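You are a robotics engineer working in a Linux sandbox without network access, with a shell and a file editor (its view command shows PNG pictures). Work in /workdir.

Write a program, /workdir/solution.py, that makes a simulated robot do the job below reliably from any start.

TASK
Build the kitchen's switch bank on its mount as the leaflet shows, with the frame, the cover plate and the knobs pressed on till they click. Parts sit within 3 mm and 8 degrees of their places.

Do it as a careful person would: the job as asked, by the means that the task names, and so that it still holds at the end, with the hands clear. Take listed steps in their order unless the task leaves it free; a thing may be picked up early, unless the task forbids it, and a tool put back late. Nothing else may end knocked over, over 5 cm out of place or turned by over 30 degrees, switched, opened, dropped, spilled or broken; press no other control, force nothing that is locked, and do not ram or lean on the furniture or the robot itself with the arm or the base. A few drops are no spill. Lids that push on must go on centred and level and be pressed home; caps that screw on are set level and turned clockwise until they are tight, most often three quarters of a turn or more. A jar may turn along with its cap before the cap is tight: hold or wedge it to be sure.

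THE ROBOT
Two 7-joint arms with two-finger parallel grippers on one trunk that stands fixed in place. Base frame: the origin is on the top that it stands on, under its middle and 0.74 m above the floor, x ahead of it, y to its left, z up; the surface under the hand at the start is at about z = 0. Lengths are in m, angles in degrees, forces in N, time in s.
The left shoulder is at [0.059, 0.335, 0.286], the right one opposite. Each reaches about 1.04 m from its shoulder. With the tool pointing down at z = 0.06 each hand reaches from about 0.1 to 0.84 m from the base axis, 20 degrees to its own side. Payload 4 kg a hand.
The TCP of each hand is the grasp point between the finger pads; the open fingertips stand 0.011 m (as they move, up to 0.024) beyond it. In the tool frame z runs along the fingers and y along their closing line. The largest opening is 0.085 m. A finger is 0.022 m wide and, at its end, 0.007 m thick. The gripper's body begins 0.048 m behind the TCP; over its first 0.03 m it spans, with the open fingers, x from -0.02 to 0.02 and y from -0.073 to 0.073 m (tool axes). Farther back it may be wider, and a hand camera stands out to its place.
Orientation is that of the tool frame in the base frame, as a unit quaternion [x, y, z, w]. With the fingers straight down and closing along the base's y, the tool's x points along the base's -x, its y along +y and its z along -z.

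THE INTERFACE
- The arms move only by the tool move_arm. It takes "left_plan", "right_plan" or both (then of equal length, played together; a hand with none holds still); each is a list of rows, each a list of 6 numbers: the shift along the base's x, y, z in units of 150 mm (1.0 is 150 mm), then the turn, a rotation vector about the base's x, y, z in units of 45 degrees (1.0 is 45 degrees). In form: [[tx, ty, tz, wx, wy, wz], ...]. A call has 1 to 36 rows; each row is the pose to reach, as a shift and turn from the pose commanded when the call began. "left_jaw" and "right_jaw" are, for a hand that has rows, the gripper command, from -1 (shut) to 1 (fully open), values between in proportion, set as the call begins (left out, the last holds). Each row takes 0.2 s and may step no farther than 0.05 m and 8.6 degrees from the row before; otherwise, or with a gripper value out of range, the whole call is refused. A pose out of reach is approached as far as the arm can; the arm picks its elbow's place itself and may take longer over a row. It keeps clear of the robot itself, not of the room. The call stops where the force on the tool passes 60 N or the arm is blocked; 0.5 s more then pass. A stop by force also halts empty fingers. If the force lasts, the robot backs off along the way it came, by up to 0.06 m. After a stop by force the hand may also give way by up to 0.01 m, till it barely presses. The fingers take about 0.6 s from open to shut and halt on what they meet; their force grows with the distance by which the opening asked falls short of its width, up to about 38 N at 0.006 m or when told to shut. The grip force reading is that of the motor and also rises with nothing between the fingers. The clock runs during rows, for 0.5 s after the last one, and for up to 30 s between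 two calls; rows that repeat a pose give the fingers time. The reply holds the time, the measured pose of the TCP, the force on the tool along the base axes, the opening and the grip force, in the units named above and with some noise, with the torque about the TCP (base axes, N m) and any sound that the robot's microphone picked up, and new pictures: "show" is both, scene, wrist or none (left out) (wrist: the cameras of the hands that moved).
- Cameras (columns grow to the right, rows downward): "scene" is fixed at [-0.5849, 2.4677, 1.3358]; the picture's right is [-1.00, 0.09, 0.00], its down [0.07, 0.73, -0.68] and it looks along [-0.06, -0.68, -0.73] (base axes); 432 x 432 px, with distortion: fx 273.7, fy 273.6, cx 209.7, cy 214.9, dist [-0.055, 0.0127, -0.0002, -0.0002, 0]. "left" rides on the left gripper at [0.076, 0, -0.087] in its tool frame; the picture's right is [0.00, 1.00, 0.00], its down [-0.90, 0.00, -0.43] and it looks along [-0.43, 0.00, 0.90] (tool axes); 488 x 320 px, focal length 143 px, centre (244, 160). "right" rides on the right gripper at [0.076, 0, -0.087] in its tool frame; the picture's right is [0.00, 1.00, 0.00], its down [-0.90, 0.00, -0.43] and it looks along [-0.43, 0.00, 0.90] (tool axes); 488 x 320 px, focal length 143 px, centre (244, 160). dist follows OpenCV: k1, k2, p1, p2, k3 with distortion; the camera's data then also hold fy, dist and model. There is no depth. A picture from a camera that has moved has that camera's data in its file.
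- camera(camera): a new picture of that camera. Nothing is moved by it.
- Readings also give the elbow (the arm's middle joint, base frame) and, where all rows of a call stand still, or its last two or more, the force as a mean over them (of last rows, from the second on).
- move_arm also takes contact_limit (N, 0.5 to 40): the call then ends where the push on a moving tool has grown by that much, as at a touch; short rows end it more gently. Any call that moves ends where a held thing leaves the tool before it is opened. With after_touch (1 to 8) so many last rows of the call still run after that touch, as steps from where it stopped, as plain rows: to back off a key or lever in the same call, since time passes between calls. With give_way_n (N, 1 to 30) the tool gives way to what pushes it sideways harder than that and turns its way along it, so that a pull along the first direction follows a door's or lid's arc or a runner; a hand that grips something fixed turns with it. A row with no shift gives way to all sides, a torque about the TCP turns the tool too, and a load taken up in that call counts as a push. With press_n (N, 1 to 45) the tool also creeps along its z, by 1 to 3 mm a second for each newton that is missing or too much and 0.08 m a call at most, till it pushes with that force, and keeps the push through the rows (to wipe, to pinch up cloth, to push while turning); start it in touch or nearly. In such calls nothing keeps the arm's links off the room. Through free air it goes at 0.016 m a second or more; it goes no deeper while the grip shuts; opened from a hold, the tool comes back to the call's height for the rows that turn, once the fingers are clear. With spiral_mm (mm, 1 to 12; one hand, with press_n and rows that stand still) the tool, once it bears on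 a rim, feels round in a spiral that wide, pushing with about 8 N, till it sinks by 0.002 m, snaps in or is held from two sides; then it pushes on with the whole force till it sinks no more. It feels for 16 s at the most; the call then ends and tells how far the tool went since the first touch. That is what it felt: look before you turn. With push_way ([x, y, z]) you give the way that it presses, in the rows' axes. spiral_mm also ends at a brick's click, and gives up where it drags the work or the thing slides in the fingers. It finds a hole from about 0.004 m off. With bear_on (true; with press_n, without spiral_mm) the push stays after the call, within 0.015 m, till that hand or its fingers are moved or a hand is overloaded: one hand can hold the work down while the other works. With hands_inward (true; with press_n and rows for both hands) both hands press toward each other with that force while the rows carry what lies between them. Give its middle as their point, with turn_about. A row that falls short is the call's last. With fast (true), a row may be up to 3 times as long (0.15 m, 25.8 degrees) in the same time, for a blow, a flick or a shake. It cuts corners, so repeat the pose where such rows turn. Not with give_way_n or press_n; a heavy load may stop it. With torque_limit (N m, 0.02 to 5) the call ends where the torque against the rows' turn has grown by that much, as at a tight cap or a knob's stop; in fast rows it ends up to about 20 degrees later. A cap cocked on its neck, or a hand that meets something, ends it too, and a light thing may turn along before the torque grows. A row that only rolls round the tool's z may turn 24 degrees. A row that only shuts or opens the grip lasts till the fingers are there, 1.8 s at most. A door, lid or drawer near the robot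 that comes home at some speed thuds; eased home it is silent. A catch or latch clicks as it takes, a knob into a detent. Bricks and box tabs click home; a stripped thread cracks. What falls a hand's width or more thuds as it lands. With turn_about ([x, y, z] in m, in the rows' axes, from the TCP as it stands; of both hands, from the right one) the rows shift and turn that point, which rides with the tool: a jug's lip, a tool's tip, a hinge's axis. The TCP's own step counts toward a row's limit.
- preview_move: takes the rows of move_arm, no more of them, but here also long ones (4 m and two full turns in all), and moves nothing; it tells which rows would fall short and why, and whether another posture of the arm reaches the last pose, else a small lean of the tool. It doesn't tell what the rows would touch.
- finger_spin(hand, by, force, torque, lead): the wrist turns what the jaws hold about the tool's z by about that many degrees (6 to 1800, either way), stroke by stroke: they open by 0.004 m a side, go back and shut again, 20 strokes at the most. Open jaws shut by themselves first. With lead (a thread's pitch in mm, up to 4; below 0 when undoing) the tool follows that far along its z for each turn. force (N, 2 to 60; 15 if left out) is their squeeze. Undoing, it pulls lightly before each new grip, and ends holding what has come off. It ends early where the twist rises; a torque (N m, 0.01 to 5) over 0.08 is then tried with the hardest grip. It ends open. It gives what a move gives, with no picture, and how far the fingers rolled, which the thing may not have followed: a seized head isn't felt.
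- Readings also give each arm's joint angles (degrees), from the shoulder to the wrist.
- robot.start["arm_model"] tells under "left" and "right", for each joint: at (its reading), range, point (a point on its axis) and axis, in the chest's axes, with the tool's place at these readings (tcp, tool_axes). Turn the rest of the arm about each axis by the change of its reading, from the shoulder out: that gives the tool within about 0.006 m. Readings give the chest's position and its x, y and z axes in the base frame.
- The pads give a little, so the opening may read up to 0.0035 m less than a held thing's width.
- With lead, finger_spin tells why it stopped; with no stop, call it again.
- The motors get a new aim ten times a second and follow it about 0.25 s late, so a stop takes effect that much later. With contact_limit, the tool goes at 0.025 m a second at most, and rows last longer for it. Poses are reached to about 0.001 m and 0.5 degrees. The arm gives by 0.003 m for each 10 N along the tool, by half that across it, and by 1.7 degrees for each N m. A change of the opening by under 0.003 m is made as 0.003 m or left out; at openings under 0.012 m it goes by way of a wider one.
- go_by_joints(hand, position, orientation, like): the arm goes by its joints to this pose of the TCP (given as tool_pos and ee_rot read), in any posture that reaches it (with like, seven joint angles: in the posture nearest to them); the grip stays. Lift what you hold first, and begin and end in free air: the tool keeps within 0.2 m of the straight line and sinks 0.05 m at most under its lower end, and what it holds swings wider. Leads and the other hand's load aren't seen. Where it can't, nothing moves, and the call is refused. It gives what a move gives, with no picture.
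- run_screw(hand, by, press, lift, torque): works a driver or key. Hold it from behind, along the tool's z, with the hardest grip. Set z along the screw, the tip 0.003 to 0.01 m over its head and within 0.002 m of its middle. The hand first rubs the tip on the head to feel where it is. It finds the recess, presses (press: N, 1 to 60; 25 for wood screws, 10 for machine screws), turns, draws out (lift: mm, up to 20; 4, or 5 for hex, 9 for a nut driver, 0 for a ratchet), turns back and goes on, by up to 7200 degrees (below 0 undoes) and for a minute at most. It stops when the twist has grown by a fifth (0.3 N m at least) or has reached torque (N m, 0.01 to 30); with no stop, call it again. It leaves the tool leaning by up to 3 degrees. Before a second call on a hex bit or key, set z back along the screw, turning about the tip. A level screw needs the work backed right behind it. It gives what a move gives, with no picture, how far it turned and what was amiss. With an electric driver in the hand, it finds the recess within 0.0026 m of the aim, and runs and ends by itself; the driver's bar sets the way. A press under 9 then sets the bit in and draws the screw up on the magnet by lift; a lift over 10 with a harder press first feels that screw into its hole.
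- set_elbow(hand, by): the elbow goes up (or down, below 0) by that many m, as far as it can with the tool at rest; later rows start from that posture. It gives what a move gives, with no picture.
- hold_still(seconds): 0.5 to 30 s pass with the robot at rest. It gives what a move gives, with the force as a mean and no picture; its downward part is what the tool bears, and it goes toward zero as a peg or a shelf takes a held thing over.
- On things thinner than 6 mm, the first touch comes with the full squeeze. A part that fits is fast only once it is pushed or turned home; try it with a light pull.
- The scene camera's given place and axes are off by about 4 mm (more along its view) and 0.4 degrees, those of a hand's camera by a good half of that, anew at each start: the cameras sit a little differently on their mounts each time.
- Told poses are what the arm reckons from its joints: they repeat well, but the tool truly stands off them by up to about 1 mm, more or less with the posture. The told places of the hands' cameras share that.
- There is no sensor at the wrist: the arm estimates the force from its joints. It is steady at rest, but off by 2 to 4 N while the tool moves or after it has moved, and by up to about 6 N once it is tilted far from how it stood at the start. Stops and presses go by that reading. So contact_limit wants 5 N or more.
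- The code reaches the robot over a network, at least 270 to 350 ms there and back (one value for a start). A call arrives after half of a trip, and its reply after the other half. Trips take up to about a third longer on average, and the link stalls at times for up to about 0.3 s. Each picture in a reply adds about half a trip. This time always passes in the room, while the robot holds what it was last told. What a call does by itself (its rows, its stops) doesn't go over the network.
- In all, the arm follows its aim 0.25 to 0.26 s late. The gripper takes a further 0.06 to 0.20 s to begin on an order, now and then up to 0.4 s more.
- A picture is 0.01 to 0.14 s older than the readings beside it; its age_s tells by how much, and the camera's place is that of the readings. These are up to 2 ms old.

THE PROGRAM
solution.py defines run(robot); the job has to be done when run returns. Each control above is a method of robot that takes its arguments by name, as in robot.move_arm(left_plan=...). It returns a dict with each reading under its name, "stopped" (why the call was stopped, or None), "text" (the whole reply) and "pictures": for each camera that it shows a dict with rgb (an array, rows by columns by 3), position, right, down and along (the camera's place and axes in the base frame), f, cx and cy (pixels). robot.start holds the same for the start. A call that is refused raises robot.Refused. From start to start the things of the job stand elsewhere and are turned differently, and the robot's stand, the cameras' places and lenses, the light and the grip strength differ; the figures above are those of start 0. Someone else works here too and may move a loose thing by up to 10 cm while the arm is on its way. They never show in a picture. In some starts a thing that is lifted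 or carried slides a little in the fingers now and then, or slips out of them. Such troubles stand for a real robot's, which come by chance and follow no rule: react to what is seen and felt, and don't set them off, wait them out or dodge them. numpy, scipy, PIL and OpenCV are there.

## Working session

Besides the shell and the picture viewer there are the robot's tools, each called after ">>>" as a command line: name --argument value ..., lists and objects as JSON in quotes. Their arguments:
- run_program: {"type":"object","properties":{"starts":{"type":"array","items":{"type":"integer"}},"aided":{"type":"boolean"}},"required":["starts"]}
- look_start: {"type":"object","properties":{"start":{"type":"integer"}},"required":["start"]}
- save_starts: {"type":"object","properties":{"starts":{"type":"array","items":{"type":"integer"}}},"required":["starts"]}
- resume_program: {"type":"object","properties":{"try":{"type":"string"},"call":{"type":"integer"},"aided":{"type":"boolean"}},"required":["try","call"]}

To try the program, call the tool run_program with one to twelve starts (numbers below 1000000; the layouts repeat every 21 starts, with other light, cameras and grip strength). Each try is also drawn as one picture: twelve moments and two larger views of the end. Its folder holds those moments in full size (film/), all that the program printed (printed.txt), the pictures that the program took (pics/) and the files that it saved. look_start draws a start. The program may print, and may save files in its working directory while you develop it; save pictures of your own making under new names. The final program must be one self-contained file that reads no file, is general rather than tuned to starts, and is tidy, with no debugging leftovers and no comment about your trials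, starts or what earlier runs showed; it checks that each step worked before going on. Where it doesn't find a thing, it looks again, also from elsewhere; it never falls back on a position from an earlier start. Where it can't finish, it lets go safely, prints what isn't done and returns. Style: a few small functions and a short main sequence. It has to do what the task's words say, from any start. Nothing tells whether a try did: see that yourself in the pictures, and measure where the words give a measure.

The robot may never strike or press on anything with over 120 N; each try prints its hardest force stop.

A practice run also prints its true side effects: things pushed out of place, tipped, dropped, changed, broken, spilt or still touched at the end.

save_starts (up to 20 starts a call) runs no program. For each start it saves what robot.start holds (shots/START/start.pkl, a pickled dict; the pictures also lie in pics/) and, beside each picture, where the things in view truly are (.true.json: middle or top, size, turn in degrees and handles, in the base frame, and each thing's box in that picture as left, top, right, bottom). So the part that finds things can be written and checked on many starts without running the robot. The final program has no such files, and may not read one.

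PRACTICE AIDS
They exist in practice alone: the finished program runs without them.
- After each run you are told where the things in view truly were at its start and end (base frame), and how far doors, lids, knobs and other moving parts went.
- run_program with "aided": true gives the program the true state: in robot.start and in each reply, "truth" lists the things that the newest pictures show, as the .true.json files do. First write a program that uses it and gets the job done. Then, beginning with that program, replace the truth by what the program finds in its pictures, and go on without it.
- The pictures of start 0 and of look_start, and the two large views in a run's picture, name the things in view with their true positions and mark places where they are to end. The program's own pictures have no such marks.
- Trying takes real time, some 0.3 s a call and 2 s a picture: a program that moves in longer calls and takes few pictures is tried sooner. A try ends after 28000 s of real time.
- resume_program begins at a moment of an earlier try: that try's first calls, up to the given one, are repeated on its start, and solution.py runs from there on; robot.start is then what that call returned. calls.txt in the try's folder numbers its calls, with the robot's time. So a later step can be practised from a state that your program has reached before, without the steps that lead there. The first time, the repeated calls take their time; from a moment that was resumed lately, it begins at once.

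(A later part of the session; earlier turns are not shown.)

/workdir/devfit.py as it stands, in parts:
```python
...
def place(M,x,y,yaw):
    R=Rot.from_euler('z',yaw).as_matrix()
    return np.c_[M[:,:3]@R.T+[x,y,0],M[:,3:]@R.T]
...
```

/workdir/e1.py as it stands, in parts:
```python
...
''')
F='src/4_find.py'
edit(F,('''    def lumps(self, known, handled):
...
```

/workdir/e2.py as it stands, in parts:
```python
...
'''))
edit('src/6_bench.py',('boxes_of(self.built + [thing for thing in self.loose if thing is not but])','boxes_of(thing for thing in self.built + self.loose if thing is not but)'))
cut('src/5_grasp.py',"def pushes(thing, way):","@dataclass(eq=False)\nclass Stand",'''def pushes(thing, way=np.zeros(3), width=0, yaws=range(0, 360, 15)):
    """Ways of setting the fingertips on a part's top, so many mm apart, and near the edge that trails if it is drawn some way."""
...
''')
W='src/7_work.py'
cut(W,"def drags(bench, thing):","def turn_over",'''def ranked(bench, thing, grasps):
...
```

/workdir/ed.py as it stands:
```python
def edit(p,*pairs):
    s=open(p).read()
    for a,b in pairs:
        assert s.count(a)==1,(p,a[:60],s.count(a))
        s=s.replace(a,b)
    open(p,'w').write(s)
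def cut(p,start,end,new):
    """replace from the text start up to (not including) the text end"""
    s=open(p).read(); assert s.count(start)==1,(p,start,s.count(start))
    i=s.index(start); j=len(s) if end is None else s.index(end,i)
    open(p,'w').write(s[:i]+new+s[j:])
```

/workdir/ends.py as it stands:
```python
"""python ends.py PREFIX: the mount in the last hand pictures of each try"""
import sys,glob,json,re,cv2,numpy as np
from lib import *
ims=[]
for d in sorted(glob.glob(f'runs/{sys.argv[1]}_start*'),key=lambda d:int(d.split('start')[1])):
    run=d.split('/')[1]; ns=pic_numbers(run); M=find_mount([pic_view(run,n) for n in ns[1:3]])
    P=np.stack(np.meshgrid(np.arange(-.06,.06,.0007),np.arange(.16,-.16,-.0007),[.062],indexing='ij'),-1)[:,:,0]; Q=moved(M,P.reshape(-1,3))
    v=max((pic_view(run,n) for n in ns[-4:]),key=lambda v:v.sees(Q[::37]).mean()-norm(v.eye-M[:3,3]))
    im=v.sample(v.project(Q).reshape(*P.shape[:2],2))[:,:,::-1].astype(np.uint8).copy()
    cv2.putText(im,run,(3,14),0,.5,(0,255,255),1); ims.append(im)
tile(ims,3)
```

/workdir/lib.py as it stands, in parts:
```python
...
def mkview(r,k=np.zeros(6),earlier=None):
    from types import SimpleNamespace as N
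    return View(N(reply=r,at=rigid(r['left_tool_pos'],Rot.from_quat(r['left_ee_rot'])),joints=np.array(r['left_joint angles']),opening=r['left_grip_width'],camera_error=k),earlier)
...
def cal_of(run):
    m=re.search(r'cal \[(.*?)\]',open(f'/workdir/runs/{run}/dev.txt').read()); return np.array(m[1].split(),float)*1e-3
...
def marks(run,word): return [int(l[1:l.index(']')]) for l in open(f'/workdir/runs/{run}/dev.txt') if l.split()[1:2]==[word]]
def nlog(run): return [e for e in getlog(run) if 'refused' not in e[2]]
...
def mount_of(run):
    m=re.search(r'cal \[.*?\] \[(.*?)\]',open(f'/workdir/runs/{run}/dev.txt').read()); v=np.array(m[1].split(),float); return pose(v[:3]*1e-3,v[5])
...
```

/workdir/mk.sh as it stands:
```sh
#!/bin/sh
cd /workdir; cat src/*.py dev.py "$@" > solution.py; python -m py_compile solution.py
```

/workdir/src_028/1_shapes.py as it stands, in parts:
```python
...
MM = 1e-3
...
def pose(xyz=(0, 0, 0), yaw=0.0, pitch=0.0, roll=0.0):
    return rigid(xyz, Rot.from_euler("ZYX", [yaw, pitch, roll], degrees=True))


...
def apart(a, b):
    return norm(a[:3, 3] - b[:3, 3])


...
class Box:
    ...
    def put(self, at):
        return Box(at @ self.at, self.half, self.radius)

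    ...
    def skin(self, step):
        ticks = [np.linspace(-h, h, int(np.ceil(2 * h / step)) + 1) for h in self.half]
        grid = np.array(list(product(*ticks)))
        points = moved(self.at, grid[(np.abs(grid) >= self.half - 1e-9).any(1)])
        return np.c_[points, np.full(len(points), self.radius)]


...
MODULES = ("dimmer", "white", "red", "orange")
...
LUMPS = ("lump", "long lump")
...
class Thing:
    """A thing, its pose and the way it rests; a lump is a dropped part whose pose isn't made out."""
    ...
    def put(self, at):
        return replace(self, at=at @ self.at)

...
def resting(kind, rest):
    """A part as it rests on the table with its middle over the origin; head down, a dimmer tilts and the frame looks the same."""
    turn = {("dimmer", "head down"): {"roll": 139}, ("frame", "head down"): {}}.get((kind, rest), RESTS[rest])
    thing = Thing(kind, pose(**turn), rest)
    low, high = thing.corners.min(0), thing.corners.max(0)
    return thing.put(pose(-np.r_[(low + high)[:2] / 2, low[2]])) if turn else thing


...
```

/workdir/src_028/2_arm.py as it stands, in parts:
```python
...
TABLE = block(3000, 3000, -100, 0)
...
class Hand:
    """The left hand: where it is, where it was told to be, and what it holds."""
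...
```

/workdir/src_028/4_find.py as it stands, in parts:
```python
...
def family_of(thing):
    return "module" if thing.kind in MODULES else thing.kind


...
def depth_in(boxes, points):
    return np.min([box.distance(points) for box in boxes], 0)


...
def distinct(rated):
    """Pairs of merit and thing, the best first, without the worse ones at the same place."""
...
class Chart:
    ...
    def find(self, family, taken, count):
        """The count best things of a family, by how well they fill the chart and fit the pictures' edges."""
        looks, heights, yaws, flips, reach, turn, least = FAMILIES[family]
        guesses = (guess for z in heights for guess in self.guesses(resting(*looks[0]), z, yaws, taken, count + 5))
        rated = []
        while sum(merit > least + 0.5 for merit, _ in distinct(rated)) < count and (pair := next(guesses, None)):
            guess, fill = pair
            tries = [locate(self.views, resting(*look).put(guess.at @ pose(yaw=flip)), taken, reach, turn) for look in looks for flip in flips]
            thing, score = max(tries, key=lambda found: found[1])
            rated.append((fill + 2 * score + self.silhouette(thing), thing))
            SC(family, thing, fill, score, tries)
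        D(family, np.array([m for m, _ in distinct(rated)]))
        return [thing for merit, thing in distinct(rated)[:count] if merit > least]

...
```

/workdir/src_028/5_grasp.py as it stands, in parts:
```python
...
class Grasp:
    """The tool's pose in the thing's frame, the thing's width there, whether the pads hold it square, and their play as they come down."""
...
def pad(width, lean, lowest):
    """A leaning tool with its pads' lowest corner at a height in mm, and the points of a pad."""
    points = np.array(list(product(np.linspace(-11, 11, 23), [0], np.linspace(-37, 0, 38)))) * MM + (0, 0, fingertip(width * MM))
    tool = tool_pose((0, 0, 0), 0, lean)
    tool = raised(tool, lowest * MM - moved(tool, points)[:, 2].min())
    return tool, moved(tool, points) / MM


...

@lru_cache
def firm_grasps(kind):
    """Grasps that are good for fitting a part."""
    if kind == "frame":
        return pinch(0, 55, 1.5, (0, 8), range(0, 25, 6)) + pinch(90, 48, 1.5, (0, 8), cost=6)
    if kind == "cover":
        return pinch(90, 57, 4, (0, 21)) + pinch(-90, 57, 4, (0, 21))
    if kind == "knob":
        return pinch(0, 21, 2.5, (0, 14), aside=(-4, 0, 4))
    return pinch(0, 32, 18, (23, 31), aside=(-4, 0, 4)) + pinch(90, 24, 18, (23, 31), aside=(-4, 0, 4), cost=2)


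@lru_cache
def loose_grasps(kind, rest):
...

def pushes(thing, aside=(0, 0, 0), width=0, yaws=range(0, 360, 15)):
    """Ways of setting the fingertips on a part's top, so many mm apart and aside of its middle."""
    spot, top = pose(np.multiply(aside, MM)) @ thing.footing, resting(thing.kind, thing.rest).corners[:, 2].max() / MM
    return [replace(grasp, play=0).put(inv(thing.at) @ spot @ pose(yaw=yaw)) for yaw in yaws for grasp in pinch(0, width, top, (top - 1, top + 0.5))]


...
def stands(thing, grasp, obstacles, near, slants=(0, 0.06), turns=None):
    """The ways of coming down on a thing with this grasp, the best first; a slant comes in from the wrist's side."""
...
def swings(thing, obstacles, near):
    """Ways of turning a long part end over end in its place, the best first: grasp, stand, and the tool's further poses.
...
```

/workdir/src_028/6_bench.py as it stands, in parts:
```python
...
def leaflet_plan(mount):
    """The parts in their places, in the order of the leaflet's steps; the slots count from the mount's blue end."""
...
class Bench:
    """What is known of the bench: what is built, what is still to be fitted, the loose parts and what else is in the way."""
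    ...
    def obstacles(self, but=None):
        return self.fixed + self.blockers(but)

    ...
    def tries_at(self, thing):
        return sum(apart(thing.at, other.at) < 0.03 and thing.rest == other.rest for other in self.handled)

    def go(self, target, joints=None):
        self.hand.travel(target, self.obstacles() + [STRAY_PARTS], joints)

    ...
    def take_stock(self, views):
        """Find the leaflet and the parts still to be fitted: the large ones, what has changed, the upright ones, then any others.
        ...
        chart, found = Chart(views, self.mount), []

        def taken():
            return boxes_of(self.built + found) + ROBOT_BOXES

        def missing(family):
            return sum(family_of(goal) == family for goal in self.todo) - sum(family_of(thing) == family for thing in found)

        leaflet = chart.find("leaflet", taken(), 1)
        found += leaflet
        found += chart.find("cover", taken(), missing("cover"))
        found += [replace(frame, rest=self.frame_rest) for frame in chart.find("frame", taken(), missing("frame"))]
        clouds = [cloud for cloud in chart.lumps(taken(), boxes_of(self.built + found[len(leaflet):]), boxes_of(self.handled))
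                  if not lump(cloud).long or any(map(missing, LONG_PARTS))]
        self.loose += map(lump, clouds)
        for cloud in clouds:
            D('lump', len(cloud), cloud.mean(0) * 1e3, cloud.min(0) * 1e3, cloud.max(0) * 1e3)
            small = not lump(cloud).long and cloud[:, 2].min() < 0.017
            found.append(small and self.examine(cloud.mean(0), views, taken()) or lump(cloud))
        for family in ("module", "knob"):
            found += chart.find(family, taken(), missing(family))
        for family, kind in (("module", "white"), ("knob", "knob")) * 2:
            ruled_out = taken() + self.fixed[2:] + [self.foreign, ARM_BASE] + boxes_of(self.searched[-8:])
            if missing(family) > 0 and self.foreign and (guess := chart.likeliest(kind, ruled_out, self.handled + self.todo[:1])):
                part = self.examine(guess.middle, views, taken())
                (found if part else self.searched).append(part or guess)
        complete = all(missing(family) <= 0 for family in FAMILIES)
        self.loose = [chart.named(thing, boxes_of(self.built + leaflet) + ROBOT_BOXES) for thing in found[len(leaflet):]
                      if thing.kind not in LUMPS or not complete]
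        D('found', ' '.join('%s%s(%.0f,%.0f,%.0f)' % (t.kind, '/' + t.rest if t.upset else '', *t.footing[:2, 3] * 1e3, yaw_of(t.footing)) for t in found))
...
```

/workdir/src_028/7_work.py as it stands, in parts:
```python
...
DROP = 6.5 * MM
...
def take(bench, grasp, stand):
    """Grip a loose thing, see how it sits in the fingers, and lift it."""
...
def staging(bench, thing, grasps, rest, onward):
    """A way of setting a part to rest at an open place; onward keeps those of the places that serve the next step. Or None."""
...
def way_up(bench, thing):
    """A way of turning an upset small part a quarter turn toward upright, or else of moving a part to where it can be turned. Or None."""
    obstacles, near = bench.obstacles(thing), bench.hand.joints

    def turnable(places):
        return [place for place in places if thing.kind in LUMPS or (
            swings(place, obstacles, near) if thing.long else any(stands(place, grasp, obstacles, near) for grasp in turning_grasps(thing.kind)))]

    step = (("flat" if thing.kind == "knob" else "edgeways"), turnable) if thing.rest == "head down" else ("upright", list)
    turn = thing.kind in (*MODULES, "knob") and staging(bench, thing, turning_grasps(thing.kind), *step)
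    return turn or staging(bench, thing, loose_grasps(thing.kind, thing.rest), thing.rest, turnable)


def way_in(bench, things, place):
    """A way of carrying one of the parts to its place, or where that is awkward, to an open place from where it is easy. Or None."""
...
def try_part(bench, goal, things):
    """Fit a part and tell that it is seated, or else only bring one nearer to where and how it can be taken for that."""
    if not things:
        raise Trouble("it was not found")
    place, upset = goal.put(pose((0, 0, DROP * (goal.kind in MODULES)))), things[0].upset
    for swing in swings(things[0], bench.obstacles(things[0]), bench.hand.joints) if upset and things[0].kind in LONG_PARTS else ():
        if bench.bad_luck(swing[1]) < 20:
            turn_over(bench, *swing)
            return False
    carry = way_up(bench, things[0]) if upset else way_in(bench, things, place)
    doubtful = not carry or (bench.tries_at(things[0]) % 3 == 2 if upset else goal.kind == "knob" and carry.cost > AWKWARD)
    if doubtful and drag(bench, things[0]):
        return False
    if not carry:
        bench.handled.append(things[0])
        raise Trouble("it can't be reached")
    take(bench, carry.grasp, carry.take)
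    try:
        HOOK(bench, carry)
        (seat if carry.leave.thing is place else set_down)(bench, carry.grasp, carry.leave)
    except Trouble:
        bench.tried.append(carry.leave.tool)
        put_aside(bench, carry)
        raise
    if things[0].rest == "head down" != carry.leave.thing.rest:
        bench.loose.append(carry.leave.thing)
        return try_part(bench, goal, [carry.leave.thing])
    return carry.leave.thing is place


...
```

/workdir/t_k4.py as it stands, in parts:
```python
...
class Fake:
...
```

```bash
cd /workdir && python - <<'E'
from ed import *
edit('src/4_find.py',
 ('''        """The count best things of a family, by how well they fill the chart and fit the pictures' edges."""''',
  '''        """The count best things of a family, by how well they fill the chart and fit the edges, each with its merit over the least."""'''),
 ('''        return [thing for merit, thing in distinct(rated)[:count] if merit > least]''',
  '''        return [(merit - least, thing) for merit, thing in distinct(rated)[:count]]'''))
edit('src/6_bench.py',
 ('''        leaflet = chart.find("leaflet", taken(), 1)
        found += leaflet
        found += chart.find("cover", taken(), missing("cover"))
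        found += [replace(frame, rest=self.frame_rest) for frame in chart.find("frame", taken(), missing("frame"))]
''','''        def find(family, count):
            return [thing for merit, thing in chart.find(family, taken(), count) if merit > (-0.3 if self.expects(thing) else 0)]

        leaflet = find("leaflet", 1)
        found += leaflet
        found += find("cover", missing("cover"))
        found += [replace(frame, rest=self.frame_rest) for frame in find("frame", missing("frame"))]
'''),
 ('''            found += chart.find(family, taken(), missing(family))
''','''            found += find(family, missing(family))
'''),
 ('''    def go(self, target''','''    def expects(self, thing):
        """Whether a faint find is likely true: at the first survey, or where an untouched part of its family stood before."""
        return self.floor is None or not self.tries_at(thing) and any(
            family_of(other) == family_of(thing) and apart(other.at, thing.at) < 4 * MM for other in self.loose)

    def go(self, target'''))
cut('src/5_grasp.py','@lru_cache\ndef turning_grasps','def pushes','''@lru_cache
def turning_grasps(kind, rest):
    """Grasps from a slant for a quarter turn toward upright: they clear the table with the part on its side and on its end."""
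    sides, clear = ([(0, 21, 21)], 1.2) if kind == "knob" else ([(0, 32, 24), (90, 24, 32)], 2.8)
    end, grasps = resting(kind, rest if rest == "head down" else "upright"), []
    for (yaw, width, thick), lean in product(sides, (-42, -30, -18, 48, 60, 72)):
        tool, points = pad(width, lean, clear if kind == "knob" or end.upset else 14)
        x = clear - thick / 2 - points[:, 0].min() if lean > 0 else thick / 2 - clear - points[:, 0].max()
        grasps.append(Grasp(inv(end.at) @ pose(yaw=yaw) @ pose((x * MM, 0, 0)) @ tool, width * MM, 0, False))
    return grasps


''')
edit('src/7_work.py',
 ('''        return [place for place in places if thing.kind in LUMPS or (
            swings(place, obstacles, near) if thing.long else any(stands(place, grasp, obstacles, near) for grasp in turning_grasps(thing.kind)))]
''','''        return [place for place in places if thing.kind in LUMPS or (swings(place, obstacles, near) if thing.long else any(
            stands(place, grasp, obstacles, near) for grasp in turning_grasps(place.kind, place.rest)))]
'''),
 ('''staging(bench, thing, turning_grasps(thing.kind), *step)''','''staging(bench, thing, turning_grasps(thing.kind, thing.rest), *step)'''),
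 ('''    if things[0].rest == "head down" != carry.leave.thing.rest:
        bench.loose.append(carry.leave.thing)
        return try_part(bench, goal, [carry.leave.thing])
    return carry.leave.thing is place
''','''    left = carry.leave.thing
    if left.rest != "upright" and not bench.tries_at(left):
        bench.loose.append(left)
        return try_part(bench, goal, [left])
    return left is place
'''))
E
sed -n '/^def turning_grasps/,/^def pushes/p' src/5_grasp.py; cat t_turn.py | head -30
```

```text
def turning_grasps(kind, rest):
    """Grasps from a slant for a quarter turn toward upright: they clear the table with the part on its side and on its end."""
    sides, clear = ([(0, 21, 21)], 1.2) if kind == "knob" else ([(0, 32, 24), (90, 24, 32)], 2.8)
    end, grasps = resting(kind, rest if rest == "head down" else "upright"), []
    for (yaw, width, thick), lean in product(sides, (-42, -30, -18, 48, 60, 72)):
        tool, points = pad(width, lean, clear if kind == "knob" or end.upset else 14)
        x = clear - thick / 2 - points[:, 0].min() if lean > 0 else thick / 2 - clear - points[:, 0].max()
        grasps.append(Grasp(inv(end.at) @ pose(yaw=yaw) @ pose((x * MM, 0, 0)) @ tool, width * MM, 0, False))
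    return grasps


def pushes(thing, aside=(0, 0, 0), width=0, yaws=range(0, 360, 15)):
from lib import *
# for each kind/rest: which turning grasps clear the table, and the lean/tilt there
for kind in ('dimmer','white','knob'):
    gs=turning_grasps(kind)
    for i,g in enumerate(gs):
        row=[]
        for rest in RESTS:
            if kind=='knob' and rest=='edgeways': continue
            ok=[]
            for turn in SYMMETRY.get(kind,(0,180)):
                tool=resting(kind,rest).at@pose(yaw=turn)@g.tool
                if tool[2,2]>-.2 or abs(tool[2,1])>.3: continue
                gap=gaps([tool],hand_points(round(g.opening/MM)),[TABLE]).min()
                if gap>.5e-3: ok.append('%.0f'%np.degrees(np.arcsin(tool[2,0])))
            if ok: row.append(rest+':'+ok[0])
        if len(row)>1: print(kind,int(g.width*1e3),'pos',(g.tool@[0,0,.02,1])[:3].round(3)*1e3,row)
```

```bash
cd /workdir && cat > t_chain.py <<'E'
"""offline: ideal execution of recoveries from random drops. python t_chain.py SEED RUN..."""
from lib import *
import lib,sys,time,copy
from t_k4 import Fake
dice=np.random.default_rng(int(sys.argv[1]))
for run in sys.argv[2:]:
    log=nlog(run); M=mount_of(run); cal=cal_of(run); n=marks(run,'found')[0]; lib.D=lambda *a:None
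    hand=Hand(Fake(log[n][2])); hand.camera_error=cal
    B=Bench(hand); B.mount=M; plan=leaflet_plan(M); B.built=[Thing('mount',M)]; B.todo=plan[:]
    B.take_stock([mkview(e[2],cal) for e in log[1:n+1] if 'left' in (e[2].get('pictures') or {})]); loose0=B.loose[:]
    for case in range(6):
        k=int(dice.choice([1,2,3,4,5,6,7,8,10,11,12,13])); B.built=[Thing('mount',M)]+plan[:k]; B.todo=plan[k:]; B.loose=loose0[:]
        for g in plan[:k+1]:
            src=min((t for t in B.loose if t.kind==g.kind),key=lambda t:-t.at[0,3]+dice.normal(0,.1)); B.loose.remove(src)
        goal=plan[k]; rest=str(dice.choice(['flat','head down'] if goal.kind=='knob' else ['flat','flat','edgeways','edgeways','head down']))
        while True:
            s=dice.random(); p=src.at[:2,3]*(1-s)+goal.at[:2,3]*s+dice.normal(0,.05,2); th=resting(goal.kind,rest).put(pose((*p,0),dice.uniform(0,360)))
            if depth_in([b for b in B.obstacles() if b is not TABLE and not isinstance(b,Clutter)],np.vstack([b.skin(.005)[:,:3] for b in th.boxes])).min()>0 and p[1]<M[1,3]+.31: break
        B.tried,B.handled=[],[]; out=[]; t0=time.time(); p0=np.round(p*1e3)
        for step in range(6):
            B.loose.append(th); c=way_up(B,th) if th.upset else way_in(B,[th],goal.put(pose((0,0,DROP*(goal.kind in MODULES)))))
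            if not c: out.append('NONE'); break
            B.loose.remove(th); B.tried.append(c.take.tool); hand.joints=c.leave.joints; th=c.leave.thing; out.append('%s(%.0f)'%(th.rest[:4] if th.at[2,3]<.03 or th.upset else 'SEAT',c.cost))
            if out[-1].startswith('SEAT'): break
        print(run[9:],k,goal.kind,rest,p0,' '.join(out),round(time.time()-t0),flush=True)
E
(OMP_NUM_THREADS=1 timeout 560 python t_chain.py 1 028_start43 028_start45 028_start47 028_start48 028_start50 > o1.txt 2>&1 &) ; OMP_NUM_THREADS=1 timeout 560 python t_chain.py 2 028_start51 028_start52 028_start53 028_start54 028_start55 > o2.txt 2>&1; sleep 5; cat o1.txt o2.txt | cut -c1-150
```

```text
43 6 white edgeways [294. 346.] upri(4) SEAT(10) 1
43 12 knob flat [141. 257.] NONE 8
43 4 dimmer flat [227. 629.] upri(6) SEAT(7) 1
43 11 knob flat [284. 173.] upri(14) SEAT(6) 6
43 8 orange edgeways [ 54. 559.] upri(9) upri(5) SEAT(9) 9
43 1 dimmer edgeways [223. 637.] upri(16) SEAT(7) 0
45 6 white edgeways [221. 656.] edge(11) upri(4) SEAT(5) 8
45 7 red flat [342. 593.] flat(5) upri(7) SEAT(7) 29
45 2 dimmer flat [ 88. 586.] upri(6) SEAT(6) 1
45 6 white edgeways [175. 534.] upri(7) SEAT(5) 1
45 5 white head down [335. 544.] head(8) edge(9) upri(3) SEAT(7) 54
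45 5 white flat [159. 609.] upri(4) SEAT(6) 1
47 3 dimmer flat [167. 452.] flat(10) upri(15) SEAT(8) 7
47 13 knob flat [317. 226.] flat(4) upri(14) SEAT(6) 65
47 10 knob flat [300. 228.] flat(5) upri(14) SEAT(5) 61
47 4 dimmer flat [155. 577.] flat(5) upri(11) SEAT(5) 14
47 5 white flat [136. 366.] flat(14) upri(11) SEAT(6) 6
51 12 knob flat [144. 238.] flat(6) flat(3) upri(14) SEAT(6) 89
51 6 white head down [290. 598.] edge(14) upri(10) SEAT(8) 1
51 11 knob flat [389. 130.] upri(14) SEAT(7) 6
51 7 red flat [327. 334.] flat(8) upri(13) SEAT(7) 8
51 13 knob head down [338. 342.] flat(17) upri(13) SEAT(6) 17
51 5 white edgeways [200. 507.] edge(9) upri(16) SEAT(9) 9
52 3 dimmer edgeways [222. 742.] upri(4) SEAT(5) 0
52 2 dimmer flat [117. 598.] upri(4) SEAT(4) 1
52 10 knob flat [343. 375.] flat(4) upri(30) SEAT(5) 97
52 3 dimmer flat [154. 604.] upri(4) SEAT(4) 1
52 6 white head down [167. 463.] edge(8) upri(9) SEAT(6) 1
52 6 white edgeways [179. 597.] upri(10) SEAT(5) 1
53 8 orange flat [290. 239.] flat(8) upri(5) SEAT(7) 24
53 13 knob head down [123. 347.] NONE 24
```

```bash
cd /workdir && ./mk.sh
```

```text
(no output)
```

>>> run_program --starts '[56,57,58,59,60,61,63,64,65,67,70]'

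```text
start 56: the program ran to its end; ended at 1060 s after 424 calls; force stops 0; side effects: none; picture: runs/029_start56/film.png
truly, at the start (base frame, m): dimmer module middle [0.485, 0.451, 0.022], turned -20.0 degrees; dimmer module middle [0.096, 0.499, 0.022], turned 152.0 degrees; dimmer module middle [0.392, 0.601, 0.022], turned -93.0 degrees; dimmer module middle [0.235, 0.586, 0.022], turned 50.0 degrees; white switch middle [0.459, 0.52, 0.019], turned -16.0 degrees; white switch middle [0.153, 0.357, 0.019], turned 9.0 degrees; red switch middle [0.036, 0.475, 0.019], turned 20.0 degrees; orange indicator middle [0.425, 0.433, 0.019], turned -89.0 degrees; grid frame middle [0.344, 0.396, 0.004], turned -93.0 degrees; cover plate middle [0.452, 0.26, 0.01], turned 90.0 degrees; dimmer knob middle [0.344, 0.205, 0.007], turned 142.0 degrees; dimmer knob middle [0.253, 0.035, 0.007], turned 122.0 degrees; dimmer knob middle [0.328, 0.121, 0.007], turned -83.0 degrees; wing nut middle [0.385, -0.055, 0.01], turned -90.0 degrees; blue dentil mould middle [0.265, -0.043, 0.01], turned 0.0 degrees; wing nut middle [0.385, -0.125, 0.01], turned -90.0 degrees
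truly, at the end (base frame, m): orange indicator middle [0.255, 0.249, 0.045], turned -90.0 degrees; cover plate middle [0.255, 0.34, 0.05], turned -90.0 degrees; dimmer knob middle [0.255, 0.432, 0.069], turned -162.0 degrees; dimmer knob middle [0.255, 0.353, 0.069], turned 179.0 degrees; dimmer knob middle [0.256, 0.379, 0.069], turned 168.0 degrees; dimmer knob middle [0.255, 0.406, 0.069], turned -26.0 degrees; clamp block middle [0.426, -0.495, 0.027], turned 0.0 degrees; end board middle [0.28, -0.504, 0.028], turned 0.0 degrees; long board middle [0.417, -0.315, 0.031], turned -90.0 degrees; long board middle [0.457, -0.315, 0.031], turned -90.0 degrees; clamp block middle [0.426, -0.557, 0.027], turned 0.0 degrees; end board middle [0.28, -0.546, 0.028], turned 0.0 degrees; long board middle [0.497, -0.315, 0.031], turned -90.0 degrees; mould base middle [0.282, -0.315, 0.044], turned -90.0 degrees; mould leaflet middle [0.624, -0.315, 0.133], turned -90.0 degrees
white: it is no longer where it was
The switch bank is built.

start 57: the program ran to its end; ended at 1034 s after 425 calls; force stops 0; side effects: none; picture: runs/029_start57/film.png
truly, at the start (base frame, m): dimmer module middle [0.077, 0.641, 0.022], turned 9.0 degrees; dimmer module middle [0.277, 0.623, 0.022], turned -115.0 degrees; dimmer module middle [0.139, 0.67, 0.022], turned -179.0 degrees; dimmer module middle [0.436, 0.658, 0.022], turned 124.0 degrees; white switch middle [0.201, 0.747, 0.019], turned 92.0 degrees; white switch middle [0.345, 0.725, 0.019], turned 37.0 degrees; red switch middle [0.234, 0.696, 0.019], turned -164.0 degrees; orange indicator middle [0.407, 0.721, 0.019], turned -18.0 degrees; grid frame middle [0.302, 0.421, 0.004], turned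 -96.0 degrees; cover plate middle [0.387, 0.485, 0.01], turned -88.0 degrees; dimmer knob middle [0.118, 0.411, 0.007], turned -77.0 degrees; dimmer knob middle [0.301, 0.246, 0.007], turned -174.0 degrees; wing nut middle [0.335, 0.025, 0.01], turned -90.0 degrees; wing nut middle [0.335, 0.095, 0.01], turned -90.0 degrees; long board middle [0.367, -0.165, 0.031], turned -90.0 degrees; long board middle [0.407, -0.165, 0.031], turned -90.0 degrees
truly, at the end (base frame, m): white switch middle [0.205, 0.477, 0.045], turned 89.0 degrees; orange indicator middle [0.205, 0.398, 0.045], turned -90.0 degrees; cover plate middle [0.205, 0.49, 0.05], turned -90.0 degrees; dimmer knob middle [0.205, 0.529, 0.069], turned -106.0 degrees; dimmer knob middle [0.205, 0.581, 0.069], turned -87.0 degrees; dimmer knob middle [0.205, 0.554, 0.069], turned -14.0 degrees; dimmer knob middle [0.205, 0.503, 0.069], turned 110.0 degrees; clamp block middle [0.376, -0.407, 0.027], turned 0.0 degrees; clamp block middle [0.376, -0.345, 0.027], turned 0.0 degrees; end board middle [0.23, -0.396, 0.028], turned 0.0 degrees; end board middle [0.23, -0.354, 0.028], turned 0.0 degrees; long board middle [0.367, -0.165, 0.031], turned -90.0 degrees; long board middle [0.407, -0.165, 0.031], turned -90.0 degrees; long board middle [0.447, -0.165, 0.031], turned -90.0 degrees; mould leaflet middle [0.574, -0.165, 0.133], turned -90.0 degrees
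The switch bank is built.

start 58: the program ran to its end; ended at 1154 s after 450 calls; force stops 0; side effects: none; picture: runs/029_start58/film.png
truly, at the start (base frame, m): dimmer module middle [0.278, 0.636, 0.022], turned 27.0 degrees; dimmer module middle [0.214, 0.645, 0.022], turned 51.0 degrees; dimmer module middle [0.118, 0.642, 0.022], turned 33.0 degrees; dimmer module middle [0.045, 0.683, 0.022], turned -93.0 degrees; white switch middle [0.33, 0.696, 0.019], turned -31.0 degrees; white switch middle [0.479, 0.689, 0.019], turned 49.0 degrees; red switch middle [0.554, 0.667, 0.019], turned 161.0 degrees; orange indicator middle [0.439, 0.614, 0.019], turned -176.0 degrees; grid frame middle [0.372, 0.453, 0.004], turned -90.0 degrees; cover plate middle [0.459, 0.371, 0.01], turned 95.0 degrees; dimmer knob middle [0.121, 0.419, 0.007], turned 151.0 degrees; dimmer knob middle [0.16, 0.347, 0.007], turned -46.0 degrees; dimmer knob middle [0.148, 0.263, 0.007], turned -56.0 degrees; dimmer knob middle [0.315, 0.228, 0.007], turned 142.0 degrees; wing nut middle [0.385, 0.045, 0.01], turned -90.0 degrees; wing nut middle [0.385, -0.025, 0.01], turned -90.0 degrees
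truly, at the end (base frame, m): orange indicator middle [0.255, 0.349, 0.045], turned 90.0 degrees; cover plate middle [0.255, 0.44, 0.05], turned -90.0 degrees; dimmer knob middle [0.255, 0.506, 0.069], turned 151.0 degrees; dimmer knob middle [0.255, 0.453, 0.069], turned 36.0 degrees; dimmer knob middle [0.256, 0.479, 0.069], turned 33.0 degrees; dimmer knob middle [0.255, 0.531, 0.069], turned -147.0 degrees; clamp block middle [0.426, -0.395, 0.027], turned 0.0 degrees; clamp block middle [0.426, -0.457, 0.027], turned 0.0 degrees; end board middle [0.28, -0.404, 0.028], turned 0.0 degrees; end board middle [0.28, -0.446, 0.028], turned 0.0 degrees; long board middle [0.417, -0.215, 0.031], turned -90.0 degrees; long board middle [0.457, -0.215, 0.031], turned -90.0 degrees; long board middle [0.497, -0.215, 0.031], turned -90.0 degrees; mould base middle [0.282, -0.215, 0.044], turned -90.0 degrees; mould leaflet middle [0.624, -0.215, 0.133], turned -90.0 degrees
frame: it sits wrongly in the fingers
The switch bank is built.

start 59: the program ran to its end; ended at 1374 s after 487 calls; force stops 1, the hardest at 60 N; side effects: none; picture: runs/029_start59/film.png
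truly, at the start (base frame, m): dimmer module middle [0.143, 0.263, 0.022], turned -69.0 degrees; dimmer module middle [0.15, 0.349, 0.022], turned 4.0 degrees; dimmer module middle [0.484, 0.522, 0.022], turned -59.0 degrees; dimmer module middle [0.427, 0.429, 0.022], turned -134.0 degrees; white switch middle [0.411, 0.517, 0.019], turned -50.0 degrees; white switch middle [0.274, 0.616, 0.019], turned 134.0 degrees; orange indicator middle [0.414, 0.37, 0.019], turned -125.0 degrees; grid frame middle [0.349, 0.322, 0.004], turned -90.0 degrees; cover plate middle [0.444, 0.179, 0.01], turned 87.0 degrees; dimmer knob middle [0.202, 0.147, 0.007], turned -94.0 degrees; dimmer knob middle [0.101, 0.172, 0.007], turned 162.0 degrees; dimmer knob middle [0.287, 0.164, 0.007], turned -154.0 degrees; dimmer knob middle [0.269, 0.066, 0.007], turned 71.0 degrees; wing nut middle [0.385, -0.055, 0.01], turned -90.0 degrees; blue dentil mould middle [0.265, -0.043, 0.01], turned 0.0 degrees; wing nut middle [0.385, -0.125, 0.01], turned -90.0 degrees
truly, at the end (base frame, m): white switch middle [0.255, 0.327, 0.045], turned -90.0 degrees; white switch middle [0.255, 0.301, 0.045], turned 90.0 degrees; cover plate middle [0.255, 0.34, 0.05], turned -90.0 degrees; dimmer knob middle [0.255, 0.405, 0.069], turned -21.0 degrees; dimmer knob middle [0.255, 0.379, 0.069], turned -68.0 degrees; dimmer knob middle [0.255, 0.352, 0.069], turned 10.0 degrees; dimmer knob middle [0.255, 0.431, 0.069], turned 162.0 degrees; clamp block middle [0.426, -0.495, 0.027], turned 0.0 degrees; end board middle [0.28, -0.504, 0.028], turned 0.0 degrees; long board middle [0.417, -0.315, 0.031], turned -90.0 degrees; long board middle [0.457, -0.315, 0.031], turned -90.0 degrees; clamp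 block middle [0.426, -0.557, 0.027], turned 0.0 degrees; end board middle [0.28, -0.546, 0.028], turned 0.0 degrees; long board middle [0.497, -0.315, 0.031], turned -90.0 degrees; mould base middle [0.282, -0.315, 0.044], turned -90.0 degrees; mould leaflet middle [0.624, -0.315, 0.133], turned -90.0 degrees
frame: the fingers did not get hold of it
The switch bank is built.

start 60: the program ran to its end; ended at 2466 s after 812 calls; force stops 0; side effects: none; picture: runs/029_start60/film.png
truly, at the start (base frame, m): dimmer module middle [0.346, 0.519, 0.022], turned 37.0 degrees; dimmer module middle [0.255, 0.582, 0.022], turned -150.0 degrees; dimmer module middle [0.2, 0.539, 0.022], turned -20.0 degrees; white switch middle [0.102, 0.242, 0.019], turned 29.0 degrees; red switch middle [0.404, 0.529, 0.019], turned -22.0 degrees; orange indicator middle [0.326, 0.627, 0.019], turned 45.0 degrees; grid frame middle [0.286, 0.307, 0.004], turned -89.0 degrees; cover plate middle [0.387, 0.325, 0.01], turned -92.0 degrees; dimmer knob middle [0.225, 0.177, 0.007], turned -123.0 degrees; dimmer knob middle [0.09, 0.134, 0.007], turned -88.0 degrees; dimmer knob middle [0.272, 0.102, 0.007], turned 10.0 degrees; switch leaflet middle [0.544, 0.397, 0.133], turned -90.0 degrees; wing nut middle [0.335, -0.055, 0.01], turned -90.0 degrees; blue dentil mould middle [0.215, -0.043, 0.01], turned 0.0 degrees; wing nut middle [0.335, -0.125, 0.01], turned -90.0 degrees; pink bead mould middle [0.215, -0.123, 0.01], turned 0.0 degrees
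truly, at the end (base frame, m): red switch middle [0.205, 0.274, 0.045], turned 90.0 degrees; orange indicator middle [0.206, 0.249, 0.045], turned 92.0 degrees; cover plate middle [0.205, 0.34, 0.05], turned -90.0 degrees; dimmer knob middle [0.205, 0.405, 0.069], turned 42.0 degrees; dimmer knob middle [0.205, 0.431, 0.069], turned -119.0 degrees; clamp block middle [0.376, -0.495, 0.027], turned 0.0 degrees; long board middle [0.367, -0.315, 0.031], turned -90.0 degrees; long board middle [0.407, -0.315, 0.031], turned -90.0 degrees; clamp block middle [0.376, -0.557, 0.027], turned 0.0 degrees; long board middle [0.447, -0.315, 0.031], turned -90.0 degrees; mould leaflet middle [0.574, -0.315, 0.133], turned -90.0 degrees; end board middle [0.23, -0.504, 0.028], turned 0.0 degrees; end board middle [0.23, -0.546, 0.028], turned 0.0 degrees; mould base middle [0.232, -0.315, 0.044], turned -90.0 degrees; switch leaflet middle [0.544, 0.397, 0.133], turned -90.0 degrees
red: it slipped out of the fingers
red: it slipped out of the fingers
knob: it slipped out of the fingers
knob: it slipped out of the fingers
The switch bank is built.

start 61: the program ran to its end; ended at 973 s after 414 calls; force stops 0; side effects: none; picture: runs/029_start61/film.png
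truly, at the start (base frame, m): dimmer module middle [0.061, 0.651, 0.022], turned -102.0 degrees; dimmer module middle [0.066, 0.466, 0.022], turned 171.0 degrees; dimmer module middle [0.345, 0.627, 0.022], turned -62.0 degrees; dimmer module middle [0.339, 0.681, 0.022], turned -168.0 degrees; white switch middle [0.18, 0.471, 0.019], turned -128.0 degrees; white switch middle [0.398, 0.675, 0.019], turned 165.0 degrees; red switch middle [0.4, 0.614, 0.019], turned -66.0 degrees; orange indicator middle [0.474, 0.718, 0.019], turned 28.0 degrees; grid frame middle [0.344, 0.438, 0.004], turned -88.0 degrees; cover plate middle [0.443, 0.4, 0.01], turned -85.0 degrees; dimmer knob middle [0.262, 0.189, 0.007], turned 119.0 degrees; dimmer knob middle [0.417, 0.115, 0.007], turned -51.0 degrees; dimmer knob middle [0.363, 0.223, 0.007], turned -156.0 degrees; dimmer knob middle [0.305, 0.252, 0.007], turned -126.0 degrees; wing nut middle [0.385, 0.045, 0.01], turned -90.0 degrees; wing nut middle [0.385, -0.025, 0.01], turned -90.0 degrees
truly, at the end (base frame, m): white switch middle [0.255, 0.427, 0.045], turned 91.0 degrees; orange indicator middle [0.255, 0.349, 0.045], turned -90.0 degrees; cover plate middle [0.255, 0.44, 0.05], turned -90.0 degrees; dimmer knob middle [0.255, 0.453, 0.069], turned -164.0 degrees; dimmer knob middle [0.255, 0.505, 0.069], turned 12.0 degrees; dimmer knob middle [0.255, 0.531, 0.069], turned -94.0 degrees; dimmer knob middle [0.255, 0.479, 0.069], turned -61.0 degrees; clamp block middle [0.426, -0.395, 0.027], turned 0.0 degrees; clamp block middle [0.426, -0.457, 0.027], turned 0.0 degrees; end board middle [0.28, -0.404, 0.028], turned 0.0 degrees; end board middle [0.28, -0.446, 0.028], turned 0.0 degrees; long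 board middle [0.417, -0.215, 0.031], turned -90.0 degrees; long board middle [0.457, -0.215, 0.031], turned -90.0 degrees; long board middle [0.497, -0.215, 0.031], turned -90.0 degrees; mould base middle [0.282, -0.215, 0.044], turned -90.0 degrees; switch leaflet middle [0.61, 0.493, 0.133], turned -91.0 degrees
The switch bank is built.

start 63: the program ran to its end; ended at 1249 s after 472 calls; force stops 0; side effects: none; picture: runs/029_start63/film.png
truly, at the start (base frame, m): dimmer module middle [0.307, 0.588, 0.022], turned 62.0 degrees; dimmer module middle [0.307, 0.535, 0.022], turned -1.0 degrees; dimmer module middle [0.451, 0.556, 0.022], turned 30.0 degrees; white switch middle [0.388, 0.499, 0.019], turned -114.0 degrees; white switch middle [0.174, 0.331, 0.019], turned -66.0 degrees; red switch middle [0.428, 0.617, 0.019], turned 90.0 degrees; orange indicator middle [0.55, 0.613, 0.019], turned -31.0 degrees; grid frame middle [0.349, 0.322, 0.004], turned 97.0 degrees; cover plate middle [0.447, 0.337, 0.01], turned -90.0 degrees; dimmer knob middle [0.294, 0.057, 0.007], turned 70.0 degrees; dimmer knob middle [0.174, 0.256, 0.007], turned 104.0 degrees; dimmer knob middle [0.407, 0.115, 0.007], turned 90.0 degrees; dimmer knob middle [0.328, 0.141, 0.007], turned 17.0 degrees; wing nut middle [0.385, -0.055, 0.01], turned -90.0 degrees; blue dentil mould middle [0.265, -0.043, 0.01], turned 0.0 degrees; wing nut middle [0.385, -0.125, 0.01], turned -90.0 degrees
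truly, at the end (base frame, m): orange indicator middle [0.256, 0.249, 0.045], turned -90.0 degrees; cover plate middle [0.255, 0.34, 0.05], turned -90.0 degrees; dimmer knob middle [0.255, 0.379, 0.069], turned 130.0 degrees; dimmer knob middle [0.255, 0.353, 0.069], turned -179.0 degrees; dimmer knob middle [0.255, 0.431, 0.069], turned 151.0 degrees; dimmer knob middle [0.255, 0.406, 0.069], turned 64.0 degrees; clamp block middle [0.426, -0.495, 0.027], turned 0.0 degrees; end board middle [0.28, -0.504, 0.028], turned 0.0 degrees; long board middle [0.417, -0.315, 0.031], turned -90.0 degrees; long board middle [0.457, -0.315, 0.031], turned -90.0 degrees; clamp block middle [0.426, -0.557, 0.027], turned 0.0 degrees; end board middle [0.28, -0.546, 0.028], turned 0.0 degrees; long board middle [0.497, -0.315, 0.031], turned -90.0 degrees; mould base middle [0.282, -0.315, 0.044], turned -90.0 degrees; mould leaflet middle [0.624, -0.315, 0.133], turned -90.0 degrees; switch leaflet middle [0.606, 0.35, 0.133], turned -92.0 degrees
The switch bank is built.

start 64: the program ran to its end; ended at 1225 s after 469 calls; force stops 0; side effects: none; picture: runs/029_start64/film.png
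truly, at the start (base frame, m): dimmer module middle [0.227, 0.609, 0.022], turned -51.0 degrees; dimmer module middle [0.353, 0.697, 0.022], turned -97.0 degrees; dimmer module middle [0.326, 0.636, 0.022], turned -2.0 degrees; dimmer module middle [0.164, 0.586, 0.022], turned -125.0 degrees; white switch middle [0.289, 0.586, 0.019], turned -82.0 degrees; white switch middle [0.137, 0.443, 0.019], turned -18.0 degrees; red switch middle [0.388, 0.553, 0.019], turned -83.0 degrees; orange indicator middle [0.088, 0.529, 0.019], turned -47.0 degrees; grid frame middle [0.305, 0.394, 0.004], turned -91.0 degrees; cover plate middle [0.41, 0.288, 0.01], turned 96.0 degrees; dimmer knob middle [0.187, 0.192, 0.007], turned 22.0 degrees; dimmer knob middle [0.333, 0.158, 0.007], turned 69.0 degrees; dimmer knob middle [0.279, 0.087, 0.007], turned 1.0 degrees; wing nut middle [0.335, -0.005, 0.01], turned -90.0 degrees; wing nut middle [0.335, -0.075, 0.01], turned -90.0 degrees; blue dentil mould middle [0.215, 0.007, 0.01], turned 0.0 degrees
truly, at the end (base frame, m): orange indicator middle [0.205, 0.299, 0.045], turned 90.0 degrees; cover plate middle [0.205, 0.39, 0.05], turned -90.0 degrees; dimmer knob middle [0.205, 0.403, 0.069], turned -71.0 degrees; dimmer knob middle [0.205, 0.43, 0.069], turned 126.0 degrees; dimmer knob middle [0.205, 0.482, 0.069], turned 141.0 degrees; dimmer knob middle [0.206, 0.455, 0.069], turned 92.0 degrees; clamp block middle [0.376, -0.445, 0.027], turned 0.0 degrees; clamp block middle [0.376, -0.507, 0.027], turned 0.0 degrees; end board middle [0.23, -0.454, 0.028], turned 0.0 degrees; end board middle [0.23, -0.496, 0.028], turned 0.0 degrees; long board middle [0.367, -0.265, 0.031], turned -90.0 degrees; long board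 middle [0.407, -0.265, 0.031], turned -90.0 degrees; long board middle [0.447, -0.265, 0.031], turned -90.0 degrees; mould leaflet middle [0.574, -0.265, 0.133], turned -90.0 degrees; mould base middle [0.232, -0.265, 0.044], turned -90.0 degrees
white: it is no longer where it was
The switch bank is built.

start 65: the program ran to its end; ended at 1668 s after 576 calls; force stops 0; side effects: none; picture: runs/029_start65/film.png
truly, at the start (base frame, m): dimmer module middle [0.297, 0.531, 0.022], turned -117.0 degrees; dimmer module middle [0.306, 0.392, 0.022], turned -83.0 degrees; dimmer module middle [0.508, 0.551, 0.022], turned -46.0 degrees; white switch middle [0.192, 0.564, 0.019], turned -119.0 degrees; white switch middle [0.374, 0.483, 0.019], turned -46.0 degrees; red switch middle [0.306, 0.465, 0.019], turned -99.0 degrees; orange indicator middle [0.101, 0.519, 0.019], turned -144.0 degrees; grid frame middle [0.306, 0.225, 0.004], turned -85.0 degrees; cover plate middle [0.404, 0.223, 0.01], turned -86.0 degrees; dimmer knob middle [0.285, 0.066, 0.007], turned 158.0 degrees; switch leaflet middle [0.573, 0.211, 0.133], turned -91.0 degrees; wing nut middle [0.335, -0.105, 0.01], turned -90.0 degrees; blue dentil mould middle [0.215, -0.093, 0.01], turned 0.0 degrees; wing nut middle [0.335, -0.175, 0.01], turned -90.0 degrees; pink bead mould middle [0.215, -0.173, 0.01], turned 0.0 degrees
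truly, at the end (base frame, m): white switch middle [0.205, 0.251, 0.045], turned -90.0 degrees; white switch middle [0.205, 0.277, 0.045], turned -90.0 degrees; cover plate middle [0.205, 0.29, 0.05], turned -90.0 degrees; dimmer knob middle [0.206, 0.381, 0.069], turned -156.0 degrees; long board middle [0.367, -0.365, 0.031], turned -90.0 degrees; long board middle [0.407, -0.365, 0.031], turned -90.0 degrees; long board middle [0.447, -0.365, 0.031], turned -90.0 degrees; mould leaflet middle [0.574, -0.365, 0.133], turned -90.0 degrees; clamp block middle [0.376, -0.545, 0.027], turned 0.0 degrees; clamp block middle [0.376, -0.607, 0.027], turned 0.0 degrees; mould base middle [0.232, -0.365, 0.044], turned -90.0 degrees; end board middle [0.23, -0.554, 0.028], turned 0.0 degrees; end board middle [0.23, -0.596, 0.028], turned 0.0 degrees; wing nut middle [0.335, -0.175, 0.01], turned -90.0 degrees
dimmer: the fingers did not get hold of it
The switch bank is built.

start 67: the program ran to its end; ended at 1021 s after 418 calls; force stops 0; side effects: none; picture: runs/029_start67/film.png
truly, at the start (base frame, m): dimmer module middle [0.015, 0.572, 0.022], turned -76.0 degrees; dimmer module middle [0.104, 0.632, 0.022], turned -51.0 degrees; dimmer module middle [0.105, 0.699, 0.022], turned 173.0 degrees; dimmer module middle [0.2, 0.677, 0.022], turned 57.0 degrees; white switch middle [0.386, 0.709, 0.019], turned -104.0 degrees; white switch middle [0.241, 0.757, 0.019], turned -159.0 degrees; red switch middle [0.307, 0.691, 0.019], turned -127.0 degrees; orange indicator middle [0.441, 0.744, 0.019], turned -169.0 degrees; grid frame middle [0.295, 0.414, 0.004], turned 92.0 degrees; cover plate middle [0.39, 0.465, 0.01], turned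 -93.0 degrees; dimmer knob middle [0.277, 0.219, 0.007], turned -151.0 degrees; dimmer knob middle [0.186, 0.32, 0.007], turned -170.0 degrees; dimmer knob middle [0.14, 0.234, 0.007], turned 37.0 degrees; dimmer knob middle [0.142, 0.415, 0.007], turned -134.0 degrees; wing nut middle [0.335, 0.025, 0.01], turned -90.0 degrees; wing nut middle [0.335, 0.095, 0.01], turned -90.0 degrees
truly, at the end (base frame, m): orange indicator middle [0.205, 0.399, 0.045], turned 90.0 degrees; cover plate middle [0.205, 0.49, 0.05], turned -90.0 degrees; dimmer knob middle [0.205, 0.582, 0.069], turned -61.0 degrees; dimmer knob middle [0.205, 0.529, 0.069], turned 5.0 degrees; dimmer knob middle [0.205, 0.556, 0.069], turned 175.0 degrees; dimmer knob middle [0.205, 0.503, 0.069], turned -150.0 degrees; clamp block middle [0.376, -0.407, 0.027], turned 0.0 degrees; clamp block middle [0.376, -0.345, 0.027], turned 0.0 degrees; end board middle [0.23, -0.396, 0.028], turned 0.0 degrees; end board middle [0.23, -0.354, 0.028], turned 0.0 degrees; long board middle [0.367, -0.165, 0.031], turned -90.0 degrees; long board middle [0.407, -0.165, 0.031], turned -90.0 degrees; long board middle [0.447, -0.165, 0.031], turned -90.0 degrees; mould leaflet middle [0.574, -0.165, 0.133], turned -90.0 degrees
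The switch bank is built.

start 70: the program ran to its end; ended at 1422 s after 533 calls; force stops 0; side effects: none; picture: runs/029_start70/film.png
truly, at the start (base frame, m): dimmer module middle [0.363, 0.683, 0.022], turned 61.0 degrees; dimmer module middle [0.177, 0.545, 0.022], turned 42.0 degrees; dimmer module middle [0.281, 0.649, 0.022], turned -43.0 degrees; dimmer module middle [0.45, 0.699, 0.022], turned -36.0 degrees; white switch middle [0.119, 0.606, 0.019], turned -44.0 degrees; white switch middle [0.389, 0.618, 0.019], turned -36.0 degrees; red switch middle [0.396, 0.739, 0.019], turned -80.0 degrees; orange indicator middle [0.053, 0.541, 0.019], turned 153.0 degrees; grid frame middle [0.349, 0.456, 0.004], turned -95.0 degrees; cover plate middle [0.448, 0.428, 0.01], turned -98.0 degrees; dimmer knob middle [0.142, 0.43, 0.007], turned -95.0 degrees; dimmer knob middle [0.284, 0.232, 0.007], turned 5.0 degrees; dimmer knob middle [0.403, 0.18, 0.007], turned -54.0 degrees; wing nut middle [0.385, 0.045, 0.01], turned -90.0 degrees; wing nut middle [0.385, -0.025, 0.01], turned -90.0 degrees; blue dentil mould middle [0.265, 0.057, 0.01], turned 0.0 degrees
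truly, at the end (base frame, m): orange indicator middle [0.255, 0.349, 0.045], turned 91.0 degrees; cover plate middle [0.255, 0.44, 0.05], turned -90.0 degrees; dimmer knob middle [0.255, 0.479, 0.069], turned -67.0 degrees; dimmer knob middle [0.256, 0.452, 0.069], turned -48.0 degrees; dimmer knob middle [0.254, 0.506, 0.069], turned 61.0 degrees; dimmer knob middle [0.254, 0.532, 0.069], turned 10.0 degrees; clamp block middle [0.426, -0.395, 0.027], turned 0.0 degrees; clamp block middle [0.426, -0.457, 0.027], turned 0.0 degrees; end board middle [0.28, -0.404, 0.028], turned 0.0 degrees; end board middle [0.28, -0.446, 0.028], turned 0.0 degrees; long board middle [0.417, -0.215, 0.031], turned -90.0 degrees; long board middle [0.457, -0.215, 0.031], turned -90.0 degrees; long board middle [0.497, -0.215, 0.031], turned -90.0 degrees; mould base middle [0.282, -0.215, 0.044], turned -90.0 degrees; mould leaflet middle [0.624, -0.215, 0.133], turned -90.0 degrees
dimmer: it slipped out of the fingers
dimmer: it is no longer where it was
The switch bank is built.
```

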